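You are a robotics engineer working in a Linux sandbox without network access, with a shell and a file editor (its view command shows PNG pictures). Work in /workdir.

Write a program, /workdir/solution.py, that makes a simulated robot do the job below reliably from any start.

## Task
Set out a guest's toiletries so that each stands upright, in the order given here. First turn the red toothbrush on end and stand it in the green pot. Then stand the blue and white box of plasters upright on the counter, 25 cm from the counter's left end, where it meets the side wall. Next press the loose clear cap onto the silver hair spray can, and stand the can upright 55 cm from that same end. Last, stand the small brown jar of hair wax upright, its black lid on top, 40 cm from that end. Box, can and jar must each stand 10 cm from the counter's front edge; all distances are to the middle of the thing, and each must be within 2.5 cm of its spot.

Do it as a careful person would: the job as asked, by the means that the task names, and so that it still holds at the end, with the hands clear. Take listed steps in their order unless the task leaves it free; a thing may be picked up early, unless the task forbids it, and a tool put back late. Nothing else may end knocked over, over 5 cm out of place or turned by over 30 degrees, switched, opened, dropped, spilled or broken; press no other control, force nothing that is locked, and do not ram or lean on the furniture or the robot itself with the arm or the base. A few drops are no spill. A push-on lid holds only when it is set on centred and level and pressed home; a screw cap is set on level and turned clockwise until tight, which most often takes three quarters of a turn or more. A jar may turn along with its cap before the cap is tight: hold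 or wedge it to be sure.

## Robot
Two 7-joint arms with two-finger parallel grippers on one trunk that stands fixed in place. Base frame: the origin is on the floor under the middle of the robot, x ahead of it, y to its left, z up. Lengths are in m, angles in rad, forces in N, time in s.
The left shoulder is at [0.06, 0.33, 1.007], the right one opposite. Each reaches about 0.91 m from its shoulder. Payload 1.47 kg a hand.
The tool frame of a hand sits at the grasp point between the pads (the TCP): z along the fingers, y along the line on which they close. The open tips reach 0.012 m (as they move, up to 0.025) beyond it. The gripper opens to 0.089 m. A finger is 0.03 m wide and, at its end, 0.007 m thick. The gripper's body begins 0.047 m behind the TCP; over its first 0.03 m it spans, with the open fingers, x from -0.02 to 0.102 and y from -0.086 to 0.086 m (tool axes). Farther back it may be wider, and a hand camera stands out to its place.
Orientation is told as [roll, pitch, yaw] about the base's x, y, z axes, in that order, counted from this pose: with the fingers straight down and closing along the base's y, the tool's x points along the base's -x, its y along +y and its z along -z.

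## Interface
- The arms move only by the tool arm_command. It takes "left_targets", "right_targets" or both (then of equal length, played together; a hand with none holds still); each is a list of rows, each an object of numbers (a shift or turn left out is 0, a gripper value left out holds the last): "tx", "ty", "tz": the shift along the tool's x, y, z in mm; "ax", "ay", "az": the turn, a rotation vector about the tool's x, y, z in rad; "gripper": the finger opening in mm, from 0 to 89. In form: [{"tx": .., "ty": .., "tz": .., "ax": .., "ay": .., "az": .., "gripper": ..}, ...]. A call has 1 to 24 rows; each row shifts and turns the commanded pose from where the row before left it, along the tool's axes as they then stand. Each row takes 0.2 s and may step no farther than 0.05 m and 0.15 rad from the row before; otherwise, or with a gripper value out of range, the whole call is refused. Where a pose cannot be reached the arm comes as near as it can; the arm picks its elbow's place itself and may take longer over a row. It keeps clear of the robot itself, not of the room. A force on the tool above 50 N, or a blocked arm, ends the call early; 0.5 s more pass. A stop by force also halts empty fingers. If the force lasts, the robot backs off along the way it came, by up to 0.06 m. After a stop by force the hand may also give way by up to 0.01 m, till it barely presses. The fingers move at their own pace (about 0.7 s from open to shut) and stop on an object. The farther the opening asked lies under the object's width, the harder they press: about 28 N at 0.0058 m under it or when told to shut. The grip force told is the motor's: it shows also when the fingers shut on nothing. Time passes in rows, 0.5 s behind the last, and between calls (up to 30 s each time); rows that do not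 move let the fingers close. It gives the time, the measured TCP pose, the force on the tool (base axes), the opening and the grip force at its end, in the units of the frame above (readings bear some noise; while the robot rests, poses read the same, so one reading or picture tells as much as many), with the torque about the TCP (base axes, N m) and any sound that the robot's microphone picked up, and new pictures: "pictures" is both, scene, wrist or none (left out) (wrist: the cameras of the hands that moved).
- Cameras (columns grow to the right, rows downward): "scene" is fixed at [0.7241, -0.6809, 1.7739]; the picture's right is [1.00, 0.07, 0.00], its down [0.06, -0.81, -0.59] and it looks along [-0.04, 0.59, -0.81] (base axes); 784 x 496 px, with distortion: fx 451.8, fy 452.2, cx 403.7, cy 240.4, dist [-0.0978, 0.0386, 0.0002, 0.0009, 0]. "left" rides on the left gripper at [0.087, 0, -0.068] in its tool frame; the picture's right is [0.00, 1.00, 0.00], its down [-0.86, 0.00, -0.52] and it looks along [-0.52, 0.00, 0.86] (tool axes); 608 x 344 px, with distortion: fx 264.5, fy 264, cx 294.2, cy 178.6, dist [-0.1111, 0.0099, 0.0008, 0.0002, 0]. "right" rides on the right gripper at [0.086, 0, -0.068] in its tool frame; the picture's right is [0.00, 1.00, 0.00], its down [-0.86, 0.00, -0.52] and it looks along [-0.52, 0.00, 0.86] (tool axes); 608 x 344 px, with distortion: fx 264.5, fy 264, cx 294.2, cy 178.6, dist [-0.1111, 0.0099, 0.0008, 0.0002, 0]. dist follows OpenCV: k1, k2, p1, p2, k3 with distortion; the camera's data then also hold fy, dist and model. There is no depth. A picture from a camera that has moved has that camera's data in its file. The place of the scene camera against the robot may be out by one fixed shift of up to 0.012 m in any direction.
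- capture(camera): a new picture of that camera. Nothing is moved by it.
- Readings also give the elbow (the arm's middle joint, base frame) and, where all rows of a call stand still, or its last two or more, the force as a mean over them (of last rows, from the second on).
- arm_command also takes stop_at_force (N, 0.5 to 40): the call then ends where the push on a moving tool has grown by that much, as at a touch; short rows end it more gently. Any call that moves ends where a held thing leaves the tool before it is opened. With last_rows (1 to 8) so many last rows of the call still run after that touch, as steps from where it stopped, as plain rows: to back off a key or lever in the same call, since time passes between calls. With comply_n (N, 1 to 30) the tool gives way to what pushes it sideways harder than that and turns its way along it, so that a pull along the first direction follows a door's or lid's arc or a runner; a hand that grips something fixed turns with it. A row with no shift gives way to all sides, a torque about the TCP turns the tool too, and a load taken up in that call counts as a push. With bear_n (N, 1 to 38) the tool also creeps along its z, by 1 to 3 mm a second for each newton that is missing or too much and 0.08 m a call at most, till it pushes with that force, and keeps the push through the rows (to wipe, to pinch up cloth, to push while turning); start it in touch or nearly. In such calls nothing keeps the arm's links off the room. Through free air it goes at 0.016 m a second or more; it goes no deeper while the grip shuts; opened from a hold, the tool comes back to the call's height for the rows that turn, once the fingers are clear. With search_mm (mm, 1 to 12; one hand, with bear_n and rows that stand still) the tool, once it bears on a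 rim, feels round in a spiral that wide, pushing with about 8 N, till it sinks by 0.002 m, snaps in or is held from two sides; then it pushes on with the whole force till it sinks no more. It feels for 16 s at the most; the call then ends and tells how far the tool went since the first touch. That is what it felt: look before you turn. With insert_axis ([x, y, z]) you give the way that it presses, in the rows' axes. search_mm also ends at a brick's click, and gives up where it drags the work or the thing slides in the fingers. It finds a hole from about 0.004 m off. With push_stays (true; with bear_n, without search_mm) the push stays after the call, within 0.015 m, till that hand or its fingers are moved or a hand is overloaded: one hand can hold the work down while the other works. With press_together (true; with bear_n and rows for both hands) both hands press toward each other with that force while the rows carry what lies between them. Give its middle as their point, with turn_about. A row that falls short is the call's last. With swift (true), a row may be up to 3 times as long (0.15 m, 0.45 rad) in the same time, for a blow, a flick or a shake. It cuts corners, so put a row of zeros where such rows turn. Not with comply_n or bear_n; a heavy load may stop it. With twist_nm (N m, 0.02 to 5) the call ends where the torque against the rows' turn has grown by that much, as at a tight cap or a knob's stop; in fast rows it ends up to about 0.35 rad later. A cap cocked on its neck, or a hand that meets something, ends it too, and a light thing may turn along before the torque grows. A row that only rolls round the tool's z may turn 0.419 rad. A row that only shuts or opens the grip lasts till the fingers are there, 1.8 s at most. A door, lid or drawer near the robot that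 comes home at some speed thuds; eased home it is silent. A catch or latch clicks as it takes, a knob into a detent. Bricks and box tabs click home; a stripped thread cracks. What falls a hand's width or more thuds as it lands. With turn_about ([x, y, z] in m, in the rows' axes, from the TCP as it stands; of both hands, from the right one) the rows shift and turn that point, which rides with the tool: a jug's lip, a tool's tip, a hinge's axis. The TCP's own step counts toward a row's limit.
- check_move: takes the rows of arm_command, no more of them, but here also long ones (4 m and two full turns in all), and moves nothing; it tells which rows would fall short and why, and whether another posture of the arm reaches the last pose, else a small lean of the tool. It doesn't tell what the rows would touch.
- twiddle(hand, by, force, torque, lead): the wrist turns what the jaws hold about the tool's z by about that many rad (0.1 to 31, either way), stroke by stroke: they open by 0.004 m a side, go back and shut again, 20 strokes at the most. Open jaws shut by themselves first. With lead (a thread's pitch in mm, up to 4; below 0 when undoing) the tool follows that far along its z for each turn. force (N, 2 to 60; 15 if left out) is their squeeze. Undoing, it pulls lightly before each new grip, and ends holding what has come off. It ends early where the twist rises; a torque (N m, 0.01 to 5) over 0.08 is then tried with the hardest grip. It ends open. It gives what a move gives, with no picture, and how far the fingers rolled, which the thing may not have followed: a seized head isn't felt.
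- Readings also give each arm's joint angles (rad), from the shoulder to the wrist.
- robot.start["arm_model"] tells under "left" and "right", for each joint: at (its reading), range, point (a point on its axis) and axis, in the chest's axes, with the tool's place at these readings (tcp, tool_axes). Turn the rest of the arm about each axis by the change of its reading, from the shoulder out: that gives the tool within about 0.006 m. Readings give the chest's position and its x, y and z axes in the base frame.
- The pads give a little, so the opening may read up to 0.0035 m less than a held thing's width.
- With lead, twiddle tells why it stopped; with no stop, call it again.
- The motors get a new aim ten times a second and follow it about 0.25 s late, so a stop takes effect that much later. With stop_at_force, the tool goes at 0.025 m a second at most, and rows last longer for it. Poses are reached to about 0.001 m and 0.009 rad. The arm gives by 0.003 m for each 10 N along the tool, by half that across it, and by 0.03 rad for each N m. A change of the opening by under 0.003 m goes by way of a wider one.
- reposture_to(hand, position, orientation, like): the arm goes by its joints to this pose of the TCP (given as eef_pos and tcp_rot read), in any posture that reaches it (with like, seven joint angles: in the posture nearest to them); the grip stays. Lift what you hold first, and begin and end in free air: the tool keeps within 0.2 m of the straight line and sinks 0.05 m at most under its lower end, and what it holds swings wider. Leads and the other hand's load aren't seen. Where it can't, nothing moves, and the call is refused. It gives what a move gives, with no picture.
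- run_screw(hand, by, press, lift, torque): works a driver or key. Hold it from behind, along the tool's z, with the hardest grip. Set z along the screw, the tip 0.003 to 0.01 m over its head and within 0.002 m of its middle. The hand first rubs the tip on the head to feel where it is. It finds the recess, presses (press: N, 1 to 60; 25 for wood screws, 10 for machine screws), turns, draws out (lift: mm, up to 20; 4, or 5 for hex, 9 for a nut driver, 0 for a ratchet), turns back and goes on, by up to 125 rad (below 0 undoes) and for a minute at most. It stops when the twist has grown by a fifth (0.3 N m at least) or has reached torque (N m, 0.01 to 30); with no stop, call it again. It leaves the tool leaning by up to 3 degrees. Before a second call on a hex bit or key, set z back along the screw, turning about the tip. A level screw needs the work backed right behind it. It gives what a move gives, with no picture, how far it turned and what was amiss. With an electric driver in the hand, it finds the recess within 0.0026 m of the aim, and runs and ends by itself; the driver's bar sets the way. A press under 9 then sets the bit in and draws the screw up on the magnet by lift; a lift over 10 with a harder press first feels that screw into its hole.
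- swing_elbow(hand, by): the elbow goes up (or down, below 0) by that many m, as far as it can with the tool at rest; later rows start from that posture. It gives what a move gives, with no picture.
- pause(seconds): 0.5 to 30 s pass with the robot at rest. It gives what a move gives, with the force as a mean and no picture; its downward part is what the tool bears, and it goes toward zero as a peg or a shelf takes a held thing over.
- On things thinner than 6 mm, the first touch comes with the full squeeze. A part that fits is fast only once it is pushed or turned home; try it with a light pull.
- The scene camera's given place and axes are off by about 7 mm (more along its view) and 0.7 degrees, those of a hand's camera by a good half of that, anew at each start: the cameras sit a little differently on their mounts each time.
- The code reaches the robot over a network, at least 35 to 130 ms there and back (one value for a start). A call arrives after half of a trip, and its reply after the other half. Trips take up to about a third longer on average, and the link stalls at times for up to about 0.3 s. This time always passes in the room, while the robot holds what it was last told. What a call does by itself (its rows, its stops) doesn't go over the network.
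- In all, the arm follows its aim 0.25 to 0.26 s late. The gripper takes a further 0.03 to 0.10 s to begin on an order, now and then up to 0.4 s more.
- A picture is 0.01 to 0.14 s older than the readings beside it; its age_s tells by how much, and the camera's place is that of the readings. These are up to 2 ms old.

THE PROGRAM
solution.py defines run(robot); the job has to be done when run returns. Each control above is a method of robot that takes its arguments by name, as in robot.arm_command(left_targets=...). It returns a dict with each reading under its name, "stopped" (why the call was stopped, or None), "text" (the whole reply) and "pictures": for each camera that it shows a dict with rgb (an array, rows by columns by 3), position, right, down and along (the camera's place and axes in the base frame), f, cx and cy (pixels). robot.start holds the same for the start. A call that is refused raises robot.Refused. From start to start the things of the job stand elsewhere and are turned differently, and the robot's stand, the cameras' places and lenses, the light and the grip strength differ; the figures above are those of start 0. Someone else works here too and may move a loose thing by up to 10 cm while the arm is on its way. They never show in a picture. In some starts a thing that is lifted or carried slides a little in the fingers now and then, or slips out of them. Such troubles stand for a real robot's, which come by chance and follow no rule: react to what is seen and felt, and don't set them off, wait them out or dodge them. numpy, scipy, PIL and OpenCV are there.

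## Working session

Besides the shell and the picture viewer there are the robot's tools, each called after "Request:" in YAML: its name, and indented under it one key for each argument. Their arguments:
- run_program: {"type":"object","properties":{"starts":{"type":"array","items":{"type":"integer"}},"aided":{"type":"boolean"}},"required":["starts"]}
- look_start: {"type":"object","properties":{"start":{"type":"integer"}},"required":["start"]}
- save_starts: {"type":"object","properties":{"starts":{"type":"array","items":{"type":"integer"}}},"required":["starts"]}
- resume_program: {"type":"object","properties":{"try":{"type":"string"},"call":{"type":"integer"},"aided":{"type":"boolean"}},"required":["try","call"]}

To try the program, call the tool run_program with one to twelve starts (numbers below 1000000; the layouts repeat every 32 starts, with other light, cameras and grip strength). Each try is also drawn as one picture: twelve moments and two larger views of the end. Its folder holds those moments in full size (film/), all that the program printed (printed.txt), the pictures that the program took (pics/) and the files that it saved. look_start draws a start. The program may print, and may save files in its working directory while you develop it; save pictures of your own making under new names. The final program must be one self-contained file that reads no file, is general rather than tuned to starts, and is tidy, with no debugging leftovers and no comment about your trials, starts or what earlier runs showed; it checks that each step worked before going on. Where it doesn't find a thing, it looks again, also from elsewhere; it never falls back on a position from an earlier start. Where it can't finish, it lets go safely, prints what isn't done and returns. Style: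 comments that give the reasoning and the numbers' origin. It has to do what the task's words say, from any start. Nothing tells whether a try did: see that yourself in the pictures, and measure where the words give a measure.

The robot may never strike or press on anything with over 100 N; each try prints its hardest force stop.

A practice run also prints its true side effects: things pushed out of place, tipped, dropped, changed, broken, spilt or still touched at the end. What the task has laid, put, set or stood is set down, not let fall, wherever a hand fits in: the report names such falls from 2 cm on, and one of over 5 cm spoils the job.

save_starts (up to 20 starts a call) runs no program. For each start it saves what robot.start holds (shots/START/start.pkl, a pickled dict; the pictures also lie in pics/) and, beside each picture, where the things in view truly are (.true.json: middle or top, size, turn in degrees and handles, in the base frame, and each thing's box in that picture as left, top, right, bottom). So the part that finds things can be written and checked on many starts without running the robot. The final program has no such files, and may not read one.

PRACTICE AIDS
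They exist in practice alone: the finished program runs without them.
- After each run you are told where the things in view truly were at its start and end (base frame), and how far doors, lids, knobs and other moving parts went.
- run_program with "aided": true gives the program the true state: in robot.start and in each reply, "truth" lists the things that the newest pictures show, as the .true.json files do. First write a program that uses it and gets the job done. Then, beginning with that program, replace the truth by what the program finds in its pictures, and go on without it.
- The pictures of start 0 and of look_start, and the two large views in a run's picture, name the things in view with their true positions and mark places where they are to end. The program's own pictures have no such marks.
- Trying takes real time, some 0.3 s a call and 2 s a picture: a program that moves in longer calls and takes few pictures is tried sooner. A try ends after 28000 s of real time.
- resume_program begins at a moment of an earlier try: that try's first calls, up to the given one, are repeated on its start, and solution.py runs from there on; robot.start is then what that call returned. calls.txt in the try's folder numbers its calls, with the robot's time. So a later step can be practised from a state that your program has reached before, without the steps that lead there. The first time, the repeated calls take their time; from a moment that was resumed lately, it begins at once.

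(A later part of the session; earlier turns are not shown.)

```bash
cd /workdir/dev && wc -l parts/* && cat parts/10_geometry.py parts/20_arm.py
```

```text
  195 parts/10_geometry.py
  193 parts/20_arm.py
  308 parts/30_plan.py
  154 parts/40_view.py
  232 parts/41_shapes.py
  207 parts/50_world.py
  381 parts/60_job.py
 1670 total
"""Set out a guest's toiletries: toothbrush, box of plasters, hair spray, hair wax."""
from dataclasses import dataclass, replace
from itertools import product

import cv2
import numpy as np
from scipy.spatial.transform import Rotation

# ---------------------------------------------------------------------------
# The job and the things (metres, radians, newtons; base frame)
# ---------------------------------------------------------------------------

FROM_EDGE = 0.10                                       # from the task
FROM_WALL = {"box": 0.25, "can": 0.55, "jar": 0.40}    # from the task
COUNTER_Z = 0.816                                      # height of the counter top
UP = np.array([0.0, 0.0, 1.0])

# Half sizes along each thing's own axes; its z points up when it stands as it should.
HALF = {
    "brush": (0.007, 0.007, 0.095),
    "pot": (0.039, 0.039, 0.050),
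    "box": (0.036, 0.013, 0.0525),
    "can": (0.023, 0.023, 0.1025),      # with the spray button
    "capped": (0.026, 0.026, 0.1055),   # the can with its cap on
    "cap": (0.026, 0.026, 0.030),
    "jar": (0.028, 0.028, 0.036),       # with the lid
}
POT_FLOOR = 0.006     # thickness of the pot's bottom
CAP_SEAT = 0.151      # height of the cap's rim over the can's foot once it is home


def unit(v):
    return v / np.maximum(np.linalg.norm(v, axis=-1, keepdims=True), 1e-12)


def wrap(angle):
    return (angle + np.pi) % (2 * np.pi) - np.pi


def turn(axis, angle):
    """Rotation matrices about the x (0), y (1) or z (2) axis, for any shape of angle."""
    angle = np.asarray(angle, float)
    i, j = (axis + 1) % 3, (axis + 2) % 3
    out = np.zeros(angle.shape + (3, 3))
    out[..., axis, axis] = 1
    out[..., i, i] = out[..., j, j] = np.cos(angle)
    out[..., j, i] = np.sin(angle)
    out[..., i, j] = -np.sin(angle)
    return out


def apply(rot, v):
    return (rot @ np.asarray(v, float)[..., None])[..., 0]


def transposed(rot):
    return np.swapaxes(rot, -1, -2)


# A hand's pose is [x, y, z, heading, tilt, roll]. With the fingers straight down, the
# heading is the side on which the camera rides. A tilt swings the fingers toward the
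# heading and leaves the closing line level; a roll leans the hand along that line.
X, Y, Z, HEADING, TILT, ROLL = range(6)


def tool_axes(pose):
    pose = np.asarray(pose, float)
    return (turn(2, pose[..., HEADING]) @ turn(0, pose[..., ROLL]) @ turn(1, -pose[..., TILT])
            @ np.diag([1.0, -1.0, -1.0]))


def pose_from(position, axes, heading_near):
    """The inverse of tool_axes; of the equal headings, the one nearest to heading_near."""
    heading, roll, pitch = Rotation.from_matrix(axes @ np.diag([1.0, -1.0, -1.0])).as_euler("ZXY")
    return np.r_[position, heading_near + wrap(heading - heading_near), -pitch, roll]


def lattice(*ranges):
    return np.stack(np.meshgrid(*ranges, indexing="ij"), -1).reshape(-1, len(ranges))


def raised(pose, by):
    return pose + np.multiply.outer(by, [0, 0, 1, 0, 0, 0])


@dataclass
class Thing:
    """A thing's middle and axes: in the base frame or, while it is held, in the tool's."""
    name: str
    centre: np.ndarray
    axes: np.ndarray

    @property
    def half(self):
        return np.array(HALF[self.name])

    @property
    def up(self):
        return self.axes[:, 2]

    @property
    def upright(self):
        return self.up[2] > 0.95

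    def moved(self, position, axes):
        return replace(self, centre=position + axes @ self.centre, axes=axes @ self.axes)

    def seen_from(self, position, axes):
        return replace(self, centre=axes.T @ (self.centre - position), axes=axes.T @ self.axes)

    def depth(self):
        """How far the lowest point lies under the middle."""
        down = np.abs(self.axes[2])
        if self.name == "box":
            return down @ self.half
        return np.hypot(down[0], down[1]) * self.half[0] + down[2] * self.half[2]

    def distance(self, points):
        """Signed distance of points (3, ...) from the thing, taken as a block or a cylinder."""
        local = np.tensordot(self.axes.T.astype(points.dtype), points, 1)
        x, y, z = (np.abs(row - shift) for row, shift in zip(local, (self.centre @ self.axes).tolist()))
        a, b, c = HALF[self.name]
        if self.name == "box":
            return block_distance(block_distance(x - a, y - b), z - c)
        return block_distance(np.sqrt(x * x + y * y) - a, z - c)

    def balls(self):
        """Balls (x, y, z, radius) that fill the thing, for the clearance while it is carried."""
        a, radius, c = self.half
        along = np.linspace(-1, 1, int(c / 0.015) + 2) * (c - radius)
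        across = np.linspace(-1, 1, 4) * (a - radius) if self.name == "box" else [0.0]
        balls = [(x, 0, z, radius) for x in across for z in along]
        if self.name == "box":
            balls += [(x * a, y * radius, z * c, 0) for x, y, z in product((-1, 1), repeat=3)]
        else:
            balls += [(radius * np.cos(k), radius * np.sin(k), z, 0)
                      for k in np.arange(6) * np.pi / 3 for z in (-c, c)]
        balls = np.array(balls)
        return np.c_[self.centre + balls[:, :3] @ self.axes.T, balls[:, 3]]


def block_distance(a, b):
    """Signed distance from a corner, given how far points lie outside its two faces."""
    return np.where((a > 0) & (b > 0), np.sqrt(a * a + b * b), np.maximum(a, b))


def standing(name, xy, yaw=0.0):
    return Thing(name, np.r_[xy[0], xy[1], COUNTER_Z + HALF[name][2]], turn(2, yaw))


def resting(name, axes):
    """A thing that rests on the counter with these axes, as yet at no place in particular."""
    thing = Thing(name, np.zeros(3), axes)
    return replace(thing, centre=(COUNTER_Z + thing.depth()) * UP)


def settled(thing):
    """A thing that is let go on the counter comes to rest on its lowest side."""
    k = np.argmax(np.abs(thing.axes[2]))
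    righting, _ = Rotation.align_vectors([UP], [thing.axes[:, k] * np.sign(thing.axes[2, k])])
    return resting(thing.name, righting.as_matrix() @ thing.axes).moved(thing.centre * [1, 1, 0], np.eye(3))


@dataclass
class Counter:
    """The front left corner of the counter top and the way its depth runs."""
    corner: np.ndarray
    yaw: float

    def place(self, from_edge, from_wall):
        return self.corner + apply(turn(2, self.yaw)[:2, :2], np.stack([from_edge, -from_wall], -1))

    def measure(self, points):
        """Distances of points (2 or 3, ...) from the front edge and from the side wall."""
        x, y = points[0] - float(self.corner[0]), points[1] - float(self.corner[1])
        cos, sin = float(np.cos(self.yaw)), float(np.sin(self.yaw))
        return cos * x + sin * y, sin * x - cos * y

    def top_distance(self, points):
        """Distance from the top; the margin of 0.03 in front takes in the cupboard handles."""
        from_edge, _ = self.measure(points)
        return block_distance(-0.03 - from_edge, points[2] - COUNTER_Z)

    def room_distance(self, points):
        """Distance from the side wall and from the rows of other things at the back."""
        from_edge, from_wall = self.measure(points)
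        height = points[2] - COUNTER_Z
        nearest = from_wall
        # Begins at (from the edge), height: sponge and nail brush; scrubbing brush;
        # bottles, soap and tap; the back wall.
        for begins, top in ((0.315, 0.04), (0.46, 0.10), (0.52, 0.32), (0.62, 2.0)):
            nearest = np.minimum(nearest, block_distance(begins - from_edge, height - top))
        return nearest


# ---------------------------------------------------------------------------
# The arms: a model to plan with, and the means to move
# ---------------------------------------------------------------------------

OPEN = 0.089
FINGER_HALF_WIDTH = 0.015
FINGER_BALLS = 16       # the first so many balls of hand_balls are the fingers


def tip_reach(gap):
    """How far the tips reach beyond the TCP; they move on an arc as the fingers shut."""
    return np.interp(gap, [0.0, 0.04, 0.065, OPEN], [0.0245, 0.024, 0.020, 0.012])


def lowest_tip(tilt, gap):
    """How far the lowest corner of the fingers lies under the TCP."""
    return tip_reach(gap) * np.cos(tilt) + FINGER_HALF_WIDTH * np.abs(np.sin(tilt))


def hand_balls(gap):
    """Balls (x, y, z, radius) in the tool frame that cover the hand, measured on the gripper."""
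    tip, inner = tip_reach(gap), gap / 2
    knuckle_y, knuckle_z = 0.054 + 0.36 * gap, -0.056 - (0.024 - tip)
    balls = [(x, s * (inner + r), tip - back, r) for s in (-1, 1) for x in (-0.009, 0.009)
             for back, r in ((0.004, 0.005), (0.017, 0.0075), (0.030, 0.0075), (0.043, 0.0075))]
    for s in (-1, 1):
        balls += [(0, s * (knuckle_y - 0.009), knuckle_z, 0.011),
                  (0, s * (knuckle_y + inner) / 2, (knuckle_z + tip - 0.045) / 2, 0.011),
                  (-0.010, s * 0.040, -0.060, 0.014), (0.018, s * 0.040, -0.060, 0.014),
                  (0.004, s * 0.024, -0.076, 0.029), (0, s * 0.018, -0.108, 0.035),
                  (0, s * 0.016, -0.136, 0.038)]
    balls += [(0, 0, z, 0.044) for z in (-0.17, -0.21, -0.25)]
    balls += [(0.093, 0, -0.080, 0.022), (0.060, 0, -0.108, 0.012)]   # the camera and its strut
    balls += [(-0.038, 0, -0.100, 0.027)]                             # the block opposite it
    return np.array(balls)


class Arm:
    """Kinematics from robot.start["arm_model"], for many postures at once."""

    # The links as balls: between which joints, how far along, radius (with the motor housings).
    LINKS = ((3, 3, 0.0, 0.105), (3, 5, 0.3, 0.075), (3, 5, 0.55, 0.065), (3, 5, 0.8, 0.065),
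             (5, 5, 0.0, 0.080), (5, 6, 0.4, 0.055))

    def __init__(self, model, chest_position, chest_axes):
        chest = np.array(chest_axes).T
        self.zero = np.array(model["at"])
        self.limits = np.array(model["range"])
        self.points = np.array(model["point"] + [model["tcp"]]) @ chest.T + chest_position
        self.axes = unit(np.array(model["axis"]) @ chest.T)
        self.tool = chest @ np.array(model["tool_axes"]).T
        self.skew = np.array([np.cross(np.eye(3), axis) for axis in self.axes])

    def forward(self, joints):
        """Joint points followed by the TCP, joint axes, and the tool's axes."""
        rot = np.broadcast_to(np.eye(3), (len(joints), 3, 3))
        points, axes = [np.broadcast_to(self.points[0], (len(joints), 3))], []
        for i, skew in enumerate(self.skew):
            angle = (joints[:, i] - self.zero[i])[:, None, None]
            axes.append(rot @ self.axes[i])
            rot = rot @ (np.eye(3) + np.sin(angle) * skew + (1 - np.cos(angle)) * (skew @ skew))
            points.append(points[-1] + rot @ (self.points[i + 1] - self.points[i]))
        return np.stack(points, 1), np.stack(axes, 1), rot @ self.tool

    def link_balls(self, points):
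        centres = [points[..., a, :] * (1 - u) + points[..., b, :] * u for a, b, u, _ in self.LINKS]
        return np.stack(centres, -2), np.array([link[3] for link in self.LINKS])

    def follow(self, joints, paths):
        """Postures along paths of poses. The robot takes the least joint motion at each step,
        and so does this. Returns postures, joint points and the miss at each step."""
        joints = np.broadcast_to(joints, (len(paths), 7))
        postures, all_points, misses = [], [], []
        points, axes, rot = self.forward(joints)
        for poses in np.swapaxes(paths, 0, 1):
            wanted = tool_axes(poses)
            for last in (False, False, True):
                off = wanted @ transposed(rot)
                error = np.c_[poses[:, :3] - points[:, 7],
                              (off - transposed(off))[:, [2, 0, 1], [1, 2, 0]] / 2]
                if last:
                    break
                jac = np.concatenate([np.cross(axes, points[:, 7:] - points[:, :7]), axes], 2)
                gram = transposed(jac) @ jac + 1e-5 * np.eye(6)
                joints = joints + np.clip((jac @ np.linalg.solve(gram, error[..., None]))[..., 0], -0.5, 0.5)
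                points, axes, rot = self.forward(joints)
            postures.append(joints)
            all_points.append(points)
            misses.append(np.linalg.norm(error * [1, 1, 1, 0.2, 0.2, 0.2], axis=1))
        return np.stack(postures, 1), np.stack(all_points, 1), np.stack(misses, 1)


def subdivide(routes, step, angle):
    """Poses along routes (..., waypoints, 6), in steps no longer than step and angle."""
    pieces = [routes[..., :1, :]]
    for k in range(routes.shape[-2] - 1):
        begin, leg = routes[..., k:k + 1, :], routes[..., k + 1:k + 2, :] - routes[..., k:k + 1, :]
        # The three angles' axes are at right angles or nearly so.
        count = max(np.linalg.norm(leg[..., :3], axis=-1).max() / step,
                    np.linalg.norm(leg[..., 3:], axis=-1).max() / angle)
        count = int(np.ceil(count - 1e-6))
        pieces.append(begin + leg * (np.arange(1, count + 1) / max(count, 1))[:, None])
    return np.concatenate(pieces, -2)


class Hand:
    """One arm of the robot, moved through poses."""

    def __init__(self, robot, side, readings):
        self.robot, self.side, self.readings = robot, side, readings
        self.arm = Arm(robot.start["arm_model"][side], readings["chest position"], readings["chest axes"])
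        self.shoulder = self.arm.points[0]
        self.pose = pose_from(*self.measured(), np.pi)   # the commanded pose, which rows build on
        self.held = None        # the thing between the fingers, in the tool frame
        self.width = 0.0        # the opening at which the fingers took hold of it
        self.mount = None       # the camera's place, once it is calibrated

    def read(self, what):
        return np.array(self.readings[f"{self.side}_{what}"])

    def measured(self):
        """Position and axes of the tool as read."""
        axes = Rotation.from_euler("xyz", self.read("tcp_rot")).as_matrix() @ np.diag([-1.0, 1.0, -1.0])
        return self.read("eef_pos"), axes

    @property
    def joints(self):
        return self.read("joint angles")

    @property
    def gap(self):
        return float(self.read("finger_gap"))

    def balls(self):
        """Centres and radii of balls that cover the arm and the hand as they stand."""
        position, axes = self.measured()
        links, radii = self.arm.link_balls(self.arm.forward(self.joints[None])[0][0])
        hand = hand_balls(self.gap)
        return np.vstack([links, position + hand[:, :3] @ axes.T]), np.r_[radii, hand[:, 3]]

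    def take(self, reply):
        self.readings.update(reply)
        return reply

    def command(self, rows, **options):
        return self.take(self.robot.arm_command(**{f"{self.side}_targets": rows}, **options))

    def move(self, route, step=0.04, angle=0.13, **options):
        """Go through the route's poses. Returns why the robot stopped early, or None."""
        route = np.vstack([self.pose, route])
        path = subdivide(route, step, angle)
        if len(path) == 1:
            return None
        # The arm comes to rest the nearer to its aim the shorter the last rows are.
        if np.linalg.norm(path[-1, :3] - path[-2, :3]) > 0.004:
            path = np.vstack([path[:-1], path[-2] + np.outer([0.6, 0.87, 0.97, 1], path[-1] - path[-2])])
        for first in range(0, len(path) - 1, 24):
            stopped = self.play(path[first:first + 25], **options)
            position, axes = self.measured()
            reached = pose_from(position, axes, path[np.argmin(np.linalg.norm(path[:, :3] - position, axis=1)), HEADING])
            if stopped:
                # The robot's commanded pose is now the measured one.
                self.pose = reached
                if "left the tool" in stopped:
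                    self.grip(0)    # the opening then tells whether anything is still held
                return stopped
            # Under a push of 16 N the arm may give by 15 mm; more means that the pose is out of reach.
            if np.linalg.norm((reached - self.pose) * [1, 1, 1, 0.2, 0.2, 0.2]) > 0.025:
                self.play(subdivide(np.array([self.pose, reached]), 0.04, 0.13)[:25])
                return "the arm fell short"
        return None

    def play(self, path, **options):
        """One call's worth of poses, the first of them the commanded pose as it stands."""
        axes = tool_axes(path)
        shifts = apply(transposed(axes[:-1]), np.diff(path[:, :3], axis=0)) * 1000
        turns = Rotation.from_matrix(transposed(axes[:-1]) @ axes[1:]).as_rotvec()
        rows = [dict(zip(("tx", "ty", "tz", "ax", "ay", "az"), row)) for row in np.c_[shifts, turns].tolist()]
        self.pose = path[-1]
        return self.command(rows, **options)["stopped"]

    def feel(self, pose, force, step=0.004):
        """Go slowly toward a pose until the tool meets something. True if it did."""
        stopped = self.move([pose], step, stop_at_force=force)
        return stopped is not None and "force" in stopped

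    def grip(self, gap):
        self.command([{"gripper": float(np.clip(gap, 0, OPEN)) * 1000}])

    def mean_force(self, seconds=1.0):
        return np.array(self.take(self.robot.pause(seconds=seconds))[f"{self.side}_mean force"])
```

```bash
cd /workdir/dev && cat parts/30_plan.py
```

```text
# ---------------------------------------------------------------------------
# Planning: many candidate routes are costed at once and the cheapest is taken
# ---------------------------------------------------------------------------

LEAST_CLEARANCE = 0.004     # twice what the calibrated cameras err by
EASY_CLEARANCE = 0.035      # more room than this earns nothing
LIFT = 0.015                # a thing rides this high over the counter, so a slip does little harm
HOVER = 0.03                # the tips wait this high over a thing for the last look
OVER_ALL = COUNTER_Z + 0.26  # with the TCP this high, the tips clear the capped can
HEADINGS = np.radians(np.arange(-180, 180, 15))


def carried_points(poses, balls):
    """Centres (3, ball, ...) of balls given in the tool frame, at any shape of poses."""
    axes = np.moveaxis(tool_axes(poses), (-1, -2), (0, 1)).astype(np.float32)
    points = np.swapaxes(np.tensordot(balls[:, :3].astype(np.float32), axes, 1), 0, 1)
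    return points + np.moveaxis(poses[..., :3], -1, 0)[:, None].astype(np.float32)


def least(distances, radii):
    """The least clearance of any ball, from the distances (ball, ...) of their centres."""
    return (distances - radii.astype(np.float32).reshape((-1,) + (1,) * (distances.ndim - 1))).min(0)


class Scene:
    """What a hand has to keep clear of. Its fingers may come close to the things in near."""

    def __init__(self, counter, things, other, near=()):
        self.counter, self.things, self.near = counter, list(things), near
        position, axes = other.measured()
        links, radii = other.arm.link_balls(other.arm.forward(other.joints[None])[0][0])
        self.other = (np.vstack([links, position - 0.06 * axes[:, 2], position - 0.17 * axes[:, 2]]),
                      np.r_[radii, 0.12, 0.08])

    def hand_clearance(self, poses, gap):
        balls = hand_balls(gap)
        points = carried_points(poses, balls)
        room = self.counter.room_distance(points)
        # The fingers' height over the counter is set by the grasp itself.
        body = points[:, FINGER_BALLS:]
        close = self.counter.top_distance(body)
        for thing in self.things:
            if thing.name in self.near:
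                close = np.minimum(close, thing.distance(body) + 0.01)
            else:
                room = np.minimum(room, thing.distance(points))
        return np.minimum(least(room, balls[:, 3]), least(close, balls[FINGER_BALLS:, 3]))

    def load_clearance(self, poses, held):
        """The held thing's distance from other things, and its height over the counter."""
        balls = held.balls()
        points = carried_points(poses, balls)
        room = self.counter.room_distance(points)
        for thing in self.things:
            room = np.minimum(room, thing.distance(points))
        return least(room, balls[:, 3]), least(points[2], balls[:, 3]) - COUNTER_Z

    def arm_clearance(self, arm, joint_points):
        centres, radii = arm.link_balls(joint_points)
        points = np.moveaxis(centres, (-1, -2), (0, 1))
        room = np.minimum(self.counter.room_distance(points), self.counter.top_distance(points))
        for thing in self.things:
            room = np.minimum(room, thing.distance(points))
        room = least(room, radii)
        # Toward the other arm, the hand counts as two more balls.
        points = np.concatenate([points, np.moveaxis(joint_points[..., 6:, :], (-1, -2), (0, 1))], 1)
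        for centre, radius in zip(*self.other):
            apart = np.sqrt(sum((row - c) ** 2 for row, c in zip(points, centre))) - radius
            room = np.minimum(room, least(apart, np.r_[radii, 0.08, 0.08]))
        return room


def tightness(clearance, begins_tight=True):
    """Cost of the clearances along paths. A path that begins too tight may not get tighter."""
    needed = np.minimum(LEAST_CLEARANCE, clearance[..., :1] - 0.002) if begins_tight else LEAST_CLEARANCE
    lack = np.clip(1 - clearance / EASY_CLEARANCE, 0, None) ** 2
    return np.where((clearance < needed).any(-1), np.inf, 3 * lack.max(-1) + 3 * lack.mean(-1))


def shape_cost(scene, routes, gap, held=None):
    """Cost of routes for the hand and its load alone: room, length and, if laden, height."""
    paths = subdivide(routes, 0.025, 0.25)
    legs = np.diff(routes, axis=1)
    cost = np.linalg.norm(legs[..., :3], axis=-1).sum(1) + 0.1 * np.abs(legs[..., 3:]).sum((1, 2))
    cost += tightness(scene.hand_clearance(paths, gap))
    tips = paths[:, 1:, Z] - lowest_tip(paths[:, 1:, TILT], gap)
    cost[tips.min(1) < COUNTER_Z - 0.001] = np.inf
    if held is not None:
        room, height = scene.load_clearance(paths, held)
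        from_edge, _ = scene.counter.measure(carried_points(paths, held.centre[None])[:, 0])
        too_low = height < np.minimum(0.006, np.minimum(height[:, :1], height[:, -1:]) - 0.002)
        cost += tightness(room) + 6 * height.mean(1) + 30 * np.clip(0.06 - from_edge, 0, None).mean(1)
        cost[too_low.any(1)] = np.inf
    return cost


def arm_cost(scene, arm, joints, routes):
    """Cost of routes for the arm: reach, joint limits and room. Also the postures at their ends."""
    postures, points, misses = arm.follow(joints, subdivide(routes, 0.04, 0.2))
    # The robot swings its elbow about once a joint nears its end, so 0.12 rad are kept in hand.
    spare = np.minimum(postures - arm.limits[:, 0], arm.limits[:, 1] - postures)
    spare[..., 3] = np.minimum(spare[..., 3], postures[..., 3] - 0.43)   # joint 4 is stretched out at 0.4
    spare = spare.min(-1)
    jumps = np.abs(np.diff(postures, axis=1, prepend=postures[:, :1])).max((1, 2))
    cost = tightness(scene.arm_clearance(arm, points)) + 3 * np.clip(0.5 - spare[:, -1], 0, None) + jumps
    bad = (misses.max(1) > 0.004) | (jumps > 0.6) | (spare < np.minimum(0.12, spare[:, :1] - 0.02)).any(1)
    return np.where(bad, np.inf, cost), postures[:, -1]


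def rank_routes(scene, hand, joints, routes, cost, gap, held=None, tails=None):
    """Feasible routes as (cost, index, end posture), cheapest first. The arm must also
    manage the tails, which are further waypoints where the load meets its support."""
    order = np.argsort(cost)
    order = order[np.isfinite(cost[order])]
    ranked = []
    for first in range(0, len(order), 200):
        batch = order[first:first + 200]
        total = cost[batch] + shape_cost(scene, routes[batch], gap, held)
        batch, total = batch[np.isfinite(total)], total[np.isfinite(total)]
        if len(batch):
            whole = routes[batch] if tails is None else np.concatenate([routes[batch], tails[batch]], 1)
            extra, ends = arm_cost(scene, hand.arm, joints, whole)
            ranked += [entry for entry in zip(total + extra, batch, ends) if np.isfinite(entry[0])]
        # Costs only add up, so candidates that are dear from the outset cannot win any more.
        if ranked and (first >= 600 or cost[order[first:first + 201][-1]] > min(r[0] for r in ranked) - 1.0):
            break
    return sorted(ranked, key=lambda entry: entry[0])


def unwound(hand, joints, pose, goals):
    """The goals with their headings turned by whole turns to keep joint 7 within its range."""
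    def bearing(p):
        return np.arctan2(p[..., Y] - hand.shoulder[1], p[..., X] - hand.shoulder[0])
    # Joint 7 reads about the heading counted from the arm's bearing; the arms are mirror images.
    now = joints[6] * (1 if hand.side == "left" else -1)
    now += wrap(pose[HEADING] - bearing(pose) - now)
    goals = goals.copy()
    goals[:, HEADING] = (pose[HEADING] + wrap(goals[:, HEADING] - bearing(goals)) - now
                         + bearing(goals) - bearing(pose))
    return goals


def arches(pose, goals, heights):
    """Routes from a pose to each goal that rise to a height, cross over and sink.
    Returns them with the index of each one's goal."""
    routes, index = [], []
    for height in heights:
        rise, cross = np.tile(pose, (len(goals), 1)), goals.copy()
        rise[:, Z] = np.maximum(pose[Z], height)
        cross[:, Z] = np.maximum(goals[:, Z], height)
        routes.append(np.stack([np.tile(pose, (len(goals), 1)), rise, cross, goals], 1))
        index.append(np.arange(len(goals)))
    return np.concatenate(routes), np.concatenate(index)


def detours(pose, goals, count=800):
    """Routes by way of two scattered poses, for an arm that cannot rise straight from where it is."""
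    scatter = np.random.default_rng(0)
    index = scatter.integers(len(goals), size=count)
    first, second = scatter.uniform(-1, 1, (2, count, 6)) * [0.09, 0.09, 0.06, 0.5, 0.5, 0]
    first = raised(pose + first * scatter.uniform(0.3, 1, (count, 1)), 0.04)
    second += first + scatter.uniform(0.2, 0.8, (count, 1)) * (goals[index] - first)
    cross = goals[index]
    second[:, Z], cross[:, Z] = np.maximum([second[:, Z], cross[:, Z]], OVER_ALL)
    return np.stack([np.tile(pose, (count, 1)), first, second, cross, goals[index]], 1), index


def plan_travel(scene, hand, goals, cost, gap, tails=None):
    """Ways for an empty hand to any of the goals: (cost, goal's index, route, end posture).
    It goes over everything if it can, since things may be moved while it is on its way."""
    wound = unwound(hand, hand.joints, hand.pose, goals)
    for routes, index in (arches(hand.pose, wound, [OVER_ALL, OVER_ALL + 0.06]),
                          arches(hand.pose, wound, [COUNTER_Z, COUNTER_Z + 0.16]),
                          detours(hand.pose, wound)):
        ends = None if tails is None else (tails + (wound - goals)[:, None])[index]
        ranked = rank_routes(scene, hand, hand.joints, routes, cost[index], gap, tails=ends)
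        if ranked:
            return [(total, index[i], routes[i], end) for total, i, end in ranked]
    return []


def withdrawn(poses, held):
    """Where the open hand goes from a thing that it has set down: straight up, or back along
    the fingers if the thing stands far above them."""
    axes = tool_axes(poses)
    tall = apply(axes, held.centre)[..., Z] + held.half[2] * np.abs(apply(axes, held.up)[..., Z]) > 0.04
    away = np.where(tall[..., None], -0.07 * axes[..., 2], 0.06 * UP)
    return poses + np.concatenate([away, 0 * away], -1)


def plan_carry(scene, hand, joints, pose, held, gap, ends, cost, rise, near=()):
    """The best way to carry a held thing to rise above any of the end poses, or None.
    Returns (cost, route, end pose). On the way down the fingers may come close to near."""
    ends = unwound(hand, joints, pose, ends)
    descent = subdivide(np.stack([raised(ends, rise), ends, withdrawn(ends, held)], 1), 0.02, 1)
    scene.near, kept = near, scene.near
    cost = cost + tightness(scene.hand_clearance(descent, min(gap + 0.025, OPEN)), begins_tight=False)
    scene.near = kept
    cost += tightness(scene.load_clearance(raised(ends, rise)[:, None], held)[0], begins_tight=False)
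    best = np.argsort(cost)[:24]
    best = best[np.isfinite(cost[best])]
    if not len(best):
        return None
    ends, cost = ends[best], cost[best]
    goals = raised(ends, rise)
    lifted = raised(pose, max(0.0, LIFT - scene.load_clearance(pose, held)[1]))
    routes, index = [], []
    way = goals[:, :2] - pose[:2]
    sideways = unit(way) @ [[0, 1], [-1, 0]]
    # The middle waypoint lies part of the way along, perhaps to one side; the thing gets
    # there at the height of the lift or higher, and with none or all of its turning done.
    for along, aside, extra in product((0.0, 0.5), (0, -0.06, 0.06, -0.13, 0.13), (0, 0.04, 0.08, 0.13, 0.23)):
        for climb_first, turned in ((True, 0.5), (False, 0.0), (False, 1.0)):
            if climb_first and not extra or along == 0 and aside == 0 and not climb_first and not turned:
                continue
            first = np.tile(raised(lifted, extra * climb_first), (len(goals), 1))
            middle = lifted + turned * (goals - lifted)
            middle[:, :2] = pose[:2] + along * way + aside * sideways
            middle[:, Z] = lifted[Z] + extra
            last = goals.copy()
            last[:, Z] = np.maximum(goals[:, Z], middle[:, Z])
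            routes.append(np.stack([np.tile(pose, (len(goals), 1)), first, middle, last, goals], 1))
            index.append(np.c_[np.arange(len(goals)), np.full(len(goals), 6 * abs(aside) + 6 * extra)])
    routes, (index, detour) = np.concatenate(routes), np.concatenate(index).T
    index = index.astype(int)
    tails = np.stack([ends, withdrawn(ends, held)], 1)[index]
    ranked = rank_routes(scene, hand, joints, routes, cost[index] + detour, gap, held, tails)
    if not ranked:
        return None
    total, i, _ = ranked[0]
    return total, routes[i], ends[index[i]]


def holding_poses(held, places, floor=COUNTER_Z, lean=0.0):
    """Poses, for each place and heading, that hold a thing with its lowest point at the floor's
    height and its middle over the place: upright, or after a further tilt by lean."""
    # At tilt t the vertical is (sin t, 0, -cos t) in the tool frame.
    poses = np.zeros((len(HEADINGS), 6))
    poses[:, HEADING] = HEADINGS
    poses[:, TILT] = wrap(np.arctan2(held.up[0], -held.up[2]) + lean)
    axes = tool_axes(poses)
    poses[:, :3] = (floor + held.moved(0, axes[0]).depth()) * UP - axes @ held.centre
    return (poses + np.pad(np.atleast_2d(places), ((0, 0), (0, 4)))[:, None]).reshape(-1, 6)


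@dataclass
class Grasp:
    pose: np.ndarray
    width: float      # of the thing between the pads
    held: Thing       # the thing in the tool frame once the fingers are shut
    cost: float

    @property
    def opening(self):
        """15 mm of play on each side, but less for the thin brush: the hand is slimmer then."""
        return min(self.width + min(0.03, 1.7 * self.width), OPEN)


def grasps_of(thing):
    """Ways to take hold of a thing, standing or lying."""
    found = []

    def add(point, heading, tilt, width, cost, roll=0.0, gripped=thing):
        pose = np.r_[point, heading, tilt, roll]
        # The tips stay 2 mm off the counter.
        pose[Z] = max(pose[Z], COUNTER_Z + 0.002 + lowest_tip(tilt, width))
        found.append(Grasp(pose, width, gripped.seen_from(pose[:3], tool_axes(pose)), cost))

    top = thing.centre + thing.depth() * UP
    if abs(thing.up[2]) < 0.7:
        # Lying: the fingers lean toward its foot, so they still point down once it stands.
        along = np.arctan2(thing.up[1], thing.up[0])
        width = 2 * thing.half[0 if abs(thing.axes[2, 0]) < 0.7 else 1]
        # The brush is held by the neck, which stays above the pot's rim.
        offset = {"brush": 0.038, "box": 0.02, "can": 0.0, "capped": 0.0}.get(thing.name, 0.005)
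        # To keep off a neighbour, the hand can shift along the thing or roll round it.
        for lean, shift, roll in product(np.radians(np.arange(0, 51, 10)), (0, -0.01, 0.01),
                                         (0,) if thing.name == "box" else (0, -0.15, 0.15)):
            point, cost = thing.centre + (offset + shift) * thing.up, 60 * abs(shift) + 6 * abs(roll)
            for heading, tilt in ((along, -lean), (along + np.pi, lean)):
                back = -tool_axes([0, 0, 0, heading, tilt, roll])[:, 2]
                if thing.name == "brush":
                    # Only the tips get hold of it, and the more firmly the flatter they meet the counter.
                    add(point + 0.017 * back, heading, tilt, 0.009, cost + 6 * lean + 20 * abs(roll), roll)
                else:
                    add(point + 0.005 * back, heading, tilt, width, cost + 2 * (lean - 0.6) ** 2, roll)
    elif thing.name == "box":
        # Across its thickness. Beside the wall the hand can shift along the box, lean along it,
        # or roll, which tips the box over its lower edge a little as the fingers shut.
        level = thing.axes[:, 0] * [1, 1, 0]
        for flip, tilt, shift, roll in product((0, np.pi), np.radians(np.arange(-40, 41, 10)),
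                                               (0, -0.011, 0.011, -0.022, 0.022), np.radians([0, -9, 9])):
            heading = np.arctan2(level[1], level[0]) + flip
            lean = turn(2, heading) @ turn(0, roll) @ turn(2, -heading)
            hinge = np.r_[thing.centre[:2], COUNTER_Z] - np.sign(roll) * thing.half[1] * turn(2, heading)[:, 1]
            tipped = thing.moved(hinge - lean @ hinge, lean)
            point = hinge + lean @ (top - 0.010 * UP + shift * unit(level) - hinge)
            add(point, heading, tilt, 2 * thing.half[1],
                1.2 * abs(tilt) + 30 * abs(shift) + 8 * abs(roll), roll, tipped)
    else:
        # Round things from any side; the bare can only by its body, well under the button.
        under_top = {"can": 0.085, "jar": 0.012}.get(thing.name, 0.014)
        tilts = [60, 75, 90] if thing.name == "can" else [0, 12, 24, 36, 48]
        for heading, tilt in product(HEADINGS, np.radians(tilts)):
            add(top - under_top * UP, heading, tilt, 2 * thing.half[0], 1.5 * tilt)
    return found
```

```bash
cd /workdir/dev && cat parts/60_job.py
```

```text
# ---------------------------------------------------------------------------
# The job
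# ---------------------------------------------------------------------------

ATTEMPTS = 10       # for each step
ON_SPOT = 0.018     # of the task's 0.025, the rest is left for the cameras' error
TOUCH = 2.5         # well over the force reading's noise of 0.5
PRESS = 16          # the cap snaps on at 10 to 13; from about 17 on, the pads slide on it


@dataclass
class Goal:
    """Where a held thing is to go. poses(held) gives the hand's end poses and their costs."""
    poses: object
    rise: float = LIFT      # the way ends this far above, and the rest is felt for
    into: tuple = ()        # the thing that it goes into or onto


class Job:
    def __init__(self, robot):
        self.world = World(robot)
        self.things = self.world.things

    # --- Goals -------------------------------------------------------------

    def spot(self, name):
        return self.world.counter.place(FROM_EDGE, FROM_WALL[name])

    def onto_spot(self, name):
        """The task's spot or, if something stands close by, a place as near to it as may be."""
        shifts = np.vstack([[0, 0], 0.013 * turn(2, np.arange(8) * np.pi / 4)[:, :2, 0]])

        def poses(held):
            ends = holding_poses(held, self.spot(name) + shifts)
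            cost = np.repeat(300 * np.hypot(*shifts.T), len(HEADINGS))
            # The box looks best with its face to the front.
            return ends, cost + (name == "box") * 0.5 * np.abs(np.cos(ends[:, HEADING] - self.world.counter.yaw))
        return Goal(poses)

    def aside(self, name, lay=False):
        """Somewhere close by with room all round, off the task's spots."""
        places = self.world.counter.place(*lattice(np.arange(0.08, 0.24, 0.03), np.arange(0.12, 0.95, 0.03)).T)
        taken = [thing.centre[:2] for other, thing in self.things.items() if other != name]
        taken += [self.spot(other) for other in FROM_WALL]
        room = np.linalg.norm(places[:, None] - taken, axis=2).min(1)
        holder = self.holder(name)
        now = holder.pose[:2] if holder else self.things[name].centre[:2]
        cost = 5 * np.linalg.norm(places - now, axis=1) + 60 * np.clip(0.11 - room, 0, None)
        best = np.argsort(cost)[:8]

        def poses(held):
            leans = (-np.pi / 2, np.pi / 2) if lay or name == "brush" else (0,)
            ends = np.vstack([holding_poses(held, places[best], lean=lean) for lean in leans])
            return ends, np.tile(np.repeat(cost[best], len(HEADINGS)), len(leans)) + np.abs(ends[:, TILT])
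        return Goal(poses)

    def into_pot(self):
        """Let go upright, the brush would fall against the rim and its foot skid across the pot.
        So it is set in leaning by 0.17 rad, which brings it within 6 mm of the rim."""
        def poses(held):
            ends = []
            for lean in (-0.17, 0.17):
                leaning = holding_poses(held, self.things["pot"].centre[:2], COUNTER_Z + POT_FLOOR, lean)
                # Its foot stands 5 mm off the pot's middle, and its own middle 16 mm farther out.
                leaning[:, :2] += 0.021 * unit((tool_axes(leaning) @ held.up)[:, :2])
                ends.append(leaning)
            ends = np.vstack(ends)
            return ends, np.abs(ends[:, TILT])
        return Goal(poses, 2 * HALF["pot"][2] + 0.015, ("pot",))

    def onto_can(self):
        def poses(held):
            ends = holding_poses(held, self.things["can"].centre[:2], COUNTER_Z + CAP_SEAT)
            return ends, np.zeros(len(ends))
        return Goal(poses, 2 * HALF["can"][2] - CAP_SEAT + 0.015, ("can",))

    # --- Taking hold -------------------------------------------------------

    def holder(self, name):
        return next((hand for hand in self.world.hands if hand.held and hand.held.name == name), None)

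    def plan_pick(self, hand, name, goal):
        """The best grasp from which the thing can go on to its goal, and the route to above it."""
        thing, world = self.things[name], self.world
        grasps = grasps_of(thing)
        gap = grasps[0].opening
        poses = np.array([grasp.pose for grasp in grasps])
        top = thing.centre[2] + thing.depth()
        rise = np.maximum(0.05, top + HOVER + lowest_tip(poses[:, TILT], gap) - poses[:, Z])
        descent = subdivide(np.stack([raised(poses, rise), poses], 1), 0.02, 1)
        cost = tightness(world.scene(hand, near=(name,)).hand_clearance(descent, gap), begins_tight=False)
        cost += [grasp.cost for grasp in grasps]
        best, tried = (np.inf, None, None), set()
        for total, i, route, joints in plan_travel(world.scene(hand), hand, raised(poses, rise), cost, gap, poses[:, None]):
            kind = tuple(np.round(poses[i, HEADING:] * [1, 20, 20]))     # like grasps fare alike
            if kind in tried:
                continue
            tried.add(kind)
            grasp = replace(grasps[i], pose=raised(route[-1], -rise[i]))
            carry = plan_carry(world.scene(hand, without=(name,)), hand, joints, grasp.pose, grasp.held,
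                               grasp.width, *goal.poses(grasp.held), goal.rise, goal.into)
            if carry and total + carry[0] < best[0]:
                best = total + carry[0], grasp, route
            if len(tried) >= (4 if best[1] else 24):
                break
        return best[1:]

    def expect(self, thing, within):
        """Raise unless a thing was seen where it was, and that close."""
        if thing.name in self.world.missing:
            raise Trouble(f"the {thing.name} is not where it was")
        now = self.things[thing.name]
        if np.linalg.norm(now.centre - thing.centre) > within or np.trace(now.axes.T @ thing.axes) < 2.9:
            raise Trouble(f"the {thing.name} has moved")
        return now

    def pick(self, name, goal):
        world, thing = self.world, self.things[name]
        # The hand on whose side the thing and its goal lie gets the first try.
        end = goal.poses(grasps_of(thing)[0].held)[0][:, Y].mean()
        for hand in world.hands[::1 if thing.centre[1] + end > -0.1 else -1]:
            world.stand_by(world.other(hand))
            grasp, route = self.plan_pick(hand, name, goal)
            if grasp:
                break
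        else:
            raise Stuck(f"neither hand can take the {name} and bring it to its place")

        hand.grip(grasp.opening)
        known = dict(self.things)
        if route[-2, Z] > route[-1, Z] + 0.04:
            self.go(hand, route[1:-1])
            world.look(hand)
            for other in known.values():
                self.expect(other, 0.02)
            route = route[-2:]
        self.go(hand, route[1:])
        world.look(hand, name)
        for other in known.values():
            self.expect(other, 0.02)

        # The grasp follows what the close look tells.
        now = self.things[name]
        swing = now.axes @ thing.axes.T
        pose = grasp.pose.copy()
        pose[:3] = now.centre + swing @ (pose[:3] - thing.centre)
        pose[HEADING] += np.arctan2(swing[1, 0], swing[0, 0])
        hover = raised(pose, hand.pose[Z] - pose[Z])
        self.go(hand, [hover])
        try:
            self.close_on(hand, now, pose, grasp)
        except Trouble:
            hand.grip(grasp.opening)
            hand.move([hover], 0.02)
            raise
        return hand

    def close_on(self, hand, thing, pose, grasp):
        if hand.feel(raised(pose, 0.003), 4, 0.01):
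            self.world.missing.add(thing.name)
            raise Trouble(f"the hand met something on its way down to the {thing.name}")
        self.world.track(self.world.view(hand), thing.name)
        self.expect(thing, 0.008)
        if thing.name == "brush":
            # Its neck is so low that the tips have to feel for the counter and stay just off it.
            hand.grip(0.016)
            hand.feel(raised(pose, -0.008), 2, 0.002)
            hand.move([raised(hand.pose, 0.0007)])
        else:
            hand.move([pose])
        hand.grip(0)
        # The pads give by up to 3.5 mm.
        if not max(grasp.width - 0.007, 0.003) < hand.gap < grasp.width + 0.008:
            self.world.missing.add(thing.name)
            raise Trouble(f"the fingers missed the {thing.name}")
        held = grasp.held.moved(pose[:3], tool_axes(pose)).seen_from(*hand.measured())
        held.centre[1] = grasp.held.centre[1]       # the fingers centre it
        hand.held, hand.width = held, hand.gap
        del self.things[thing.name]

    # --- Carrying and setting down -----------------------------------------

    def go(self, hand, route, *steps, **options):
        stopped = hand.move(route, *steps, **options)
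        self.check_hold(hand)
        if stopped:
            raise Trouble(f"the {hand.side} arm was stopped: {stopped}")

    def check_hold(self, hand):
        """Raise if the fingers have closed up, as the held thing is gone then."""
        if hand.held and hand.gap < 0.6 * hand.width:
            name = hand.held.name
            self.let_go(hand)
            self.world.missing.add(name)
            raise Trouble(f"the {name} slipped out of the fingers")

    def carry(self, hand, goal):
        """Bring the held thing over its goal, allowing for slides in the fingers and for things
        that were moved meanwhile. Returns the end pose, which then lies straight below."""
        world = self.world
        for _ in range(5):
            world.stand_by(world.other(hand))
            plan = plan_carry(world.scene(hand), hand, hand.joints, hand.pose, hand.held, hand.width,
                              *goal.poses(hand.held), goal.rise, goal.into)
            if plan is None:
                raise Trouble(f"no way to carry the {hand.held.name}")
            _, route, end = plan
            chosen = np.argmin(np.abs(wrap(goal.poses(hand.held)[0] - end)).sum(1))
            known = dict(self.things)
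            self.go(hand, route[1:2], 0.015)
            if route[-2, Z] > route[-1, Z] + 0.005:
                self.go(hand, route[2:-1], 0.025, 0.1)
                self.go(hand, route[-1:], 0.025, stop_at_force=6)
            else:
                self.go(hand, route[2:], 0.025, 0.1)
            views = world.look(hand, *goal.into)
            if world.missing.intersection(goal.into):
                raise Trouble(f"the {goal.into[0]} is not where it was")
            held, score, before = fit_in_hand(views[:1], hand.held, hand.measured())
            if score > max(GONE, 1.25 * before + 0.02) and held.name != "brush":
                hand.held = held
            change = wrap(goal.poses(hand.held)[0][chosen] - end)
            shifted = max((np.linalg.norm(self.things[name].centre - known[name].centre) for name in known), default=0)
            if np.linalg.norm(change[:3]) < 0.008 and abs(change[TILT]) < 0.06 and shifted < 0.015:
                self.go(hand, [raised(end + change, goal.rise)], 0.003, 0.03)
                return end + change
        raise Trouble(f"the {hand.held.name} does not come to rest over its place")

    def let_go(self, hand):
        """Open the fingers and draw back. The thing is taken to be where it was held."""
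        thing = hand.held.moved(*hand.measured())
        hand.grip(hand.width + 0.025)
        hand.held = None
        self.things[thing.name] = thing
        self.world.range.pop(thing.name, None)
        self.world.fell[thing.name] = thing.centre
        return thing

    def set_down(self, hand, end, goal):
        """Lower the held thing until it rests, let go, and withdraw."""
        touched = hand.feel(raised(end, -0.03), TOUCH)
        self.check_hold(hand)
        for name in goal.into:
            # The last chance to see that it was moved meanwhile.
            centre = self.things[name].centre
            self.world.track(self.world.view(self.world.other(hand)), name)
            touched &= name not in self.world.missing and np.linalg.norm(self.things[name].centre - centre) < 0.015
        if not touched or hand.pose[Z] > end[Z] + 0.03:
            hand.move([raised(end, goal.rise)], 0.015)
            raise Trouble(f"the {hand.held.name} did not come down on its place")
        away = withdrawn(hand.pose, hand.held)
        thing = self.let_go(hand)
        self.go(hand, [away], 0.02)
        return thing

    def put(self, name, goal):
        """Move a thing to a goal on the counter, and see that it rests there."""
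        hand = self.holder(name) or self.pick(name, goal)
        thing = self.set_down(hand, self.carry(hand, goal), goal)
        self.things[name] = settled(thing)
        self.world.look(hand, name)
        if name not in self.world.missing:
            del self.world.fell[name]

    # --- The steps ---------------------------------------------------------

    def pot_brush(self):
        goal = self.into_pot()
        hand = self.holder("brush") or self.pick("brush", goal)
        self.set_down(hand, self.carry(hand, goal), goal)
        self.see_into_pot(hand)

    def see_into_pot(self, hand):
        """The red handle in the pot shows only from above."""
        world, pot = self.world, self.things["pot"].centre
        world.stand_by(world.other(hand))
        world.overhead(hand, pot[1], world.counter.measure(pot)[0])
        view = world.view(hand)
        world.track(view, "pot")
        world.find([view], ["brush"])

    def stand(self, name, spot):
        for other in [name for name in ("can", "capped", "cap", "jar", "box") if name in self.things]:
            there = standing(name, self.spot(spot)).distance(self.things[other].balls()[:, :3].T)
            if other != name and not self.holder(name) and (there - self.things[other].balls()[:, 3]).min() < -0.004:
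                self.put(other, self.aside(other))
        if name in self.things and self.things[name].up[2] < -0.7:
            self.put(name, self.aside(name, lay=True))      # no hand turns it over in one go
        else:
            self.put(name, self.onto_spot(spot))

    def cap_can(self):
        for name in ("can", "cap"):
            if name in self.things and not self.things[name].upright:
                return self.put(name, self.aside(name))
        goal = self.onto_can()
        hand = self.holder("cap") or self.pick("cap", goal)
        end = self.carry(hand, goal)
        unladen = hand.mean_force()[2]
        touched = hand.feel(raised(end, -0.025), 3)
        self.check_hold(hand)
        # The cap first meets the can 2 mm above its seat. Far higher up, it is on the dome or the button.
        if touched and hand.pose[Z] < end[Z] + 0.015:
            hand.feel(raised(hand.pose, -0.022), PRESS, 0.001)
            self.check_hold(hand)
        # The cap is home if the can's weight of 1.8 N comes up with it.
        position, axes = hand.measured()
        capped = standing("capped", hand.held.moved(position, axes).centre).seen_from(position, axes)
        hand.move([raised(hand.pose, position[Z] + LIFT - hand.pose[Z])], 0.005)
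        if unladen - hand.mean_force()[2] > 0.9:
            hand.held = capped
            del self.things["can"]
        else:
            self.go(hand, [raised(end, goal.rise)], 0.01)
            raise Trouble("the cap does not hold on the can")

    def stands(self, name, spot):
        thing = self.things.get(name)
        return (thing is not None and thing.upright and name not in self.world.missing
                and np.linalg.norm(thing.centre[:2] - self.spot(spot)) < ON_SPOT)

    def steps_left(self):
        capped = "capped" in self.things or self.holder("capped")
        steps = [("stand the toothbrush in the pot", self.world.potted, self.pot_brush),
                 ("stand the box on its spot", self.stands("box", "box"), lambda: self.stand("box", "box")),
                 ("press the cap onto the can", capped, self.cap_can),
                 ("stand the can on its spot", self.stands("capped", "can"), lambda: self.stand("capped", "can")),
                 ("stand the jar on its spot", self.stands("jar", "jar"), lambda: self.stand("jar", "jar"))]
        return [(what, action) for what, done, action in steps if not done]

    def empty_hands(self):
        """Put down whatever is held: close by if there is a way, else straight below."""
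        for hand in self.world.hands:
            try:
                if hand.held:
                    self.put(hand.held.name, self.aside(hand.held.name))
            except Trouble:
                if hand.held:
                    hand.feel(raised(hand.pose, COUNTER_Z - hand.pose[Z]), TOUCH)
                    self.world.missing.add(self.let_go(hand).name)
                    hand.move([raised(hand.pose, 0.06)], 0.02)

    def last_look(self):
        """With both hands clear above the counter, check everything once more."""
        world, (left, right) = self.world, self.world.hands
        self.see_into_pot(right)
        world.stand_by(right)
        world.overhead(left, self.spot("jar")[1])
        view = world.view(left)
        world.missing |= {"box", "capped", "jar"} - world.track(view)

    def run(self):
        world, attempts = self.world, {}
        world.survey()
        checked = False
        while True:
            if world.missing:
                self.empty_hands()
                world.find_missing()
            steps = self.steps_left()
            if checked and not steps:
                return
            what, action = steps[0] if steps else ("check the result", self.last_look)
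            attempts[what] = attempts.get(what, 0) + 1
            if attempts[what] > ATTEMPTS:
                raise Stuck(f"too many attempts to {what}")
            try:
                action()
            except Trouble as trouble:
                print(f"Starting anew, as {trouble}.")
            checked = not steps and not world.missing


def run(robot):
    job = Job(robot)
    try:
        job.run()
        print("Done: the toothbrush stands in the pot, and box, capped can and jar stand on their spots.")
    except (Stuck, robot.Refused) as reason:
        job.empty_hands()
        print(f"Stopped: {reason}. Not done: {'; '.join(what for what, _ in job.steps_left())}.")
```

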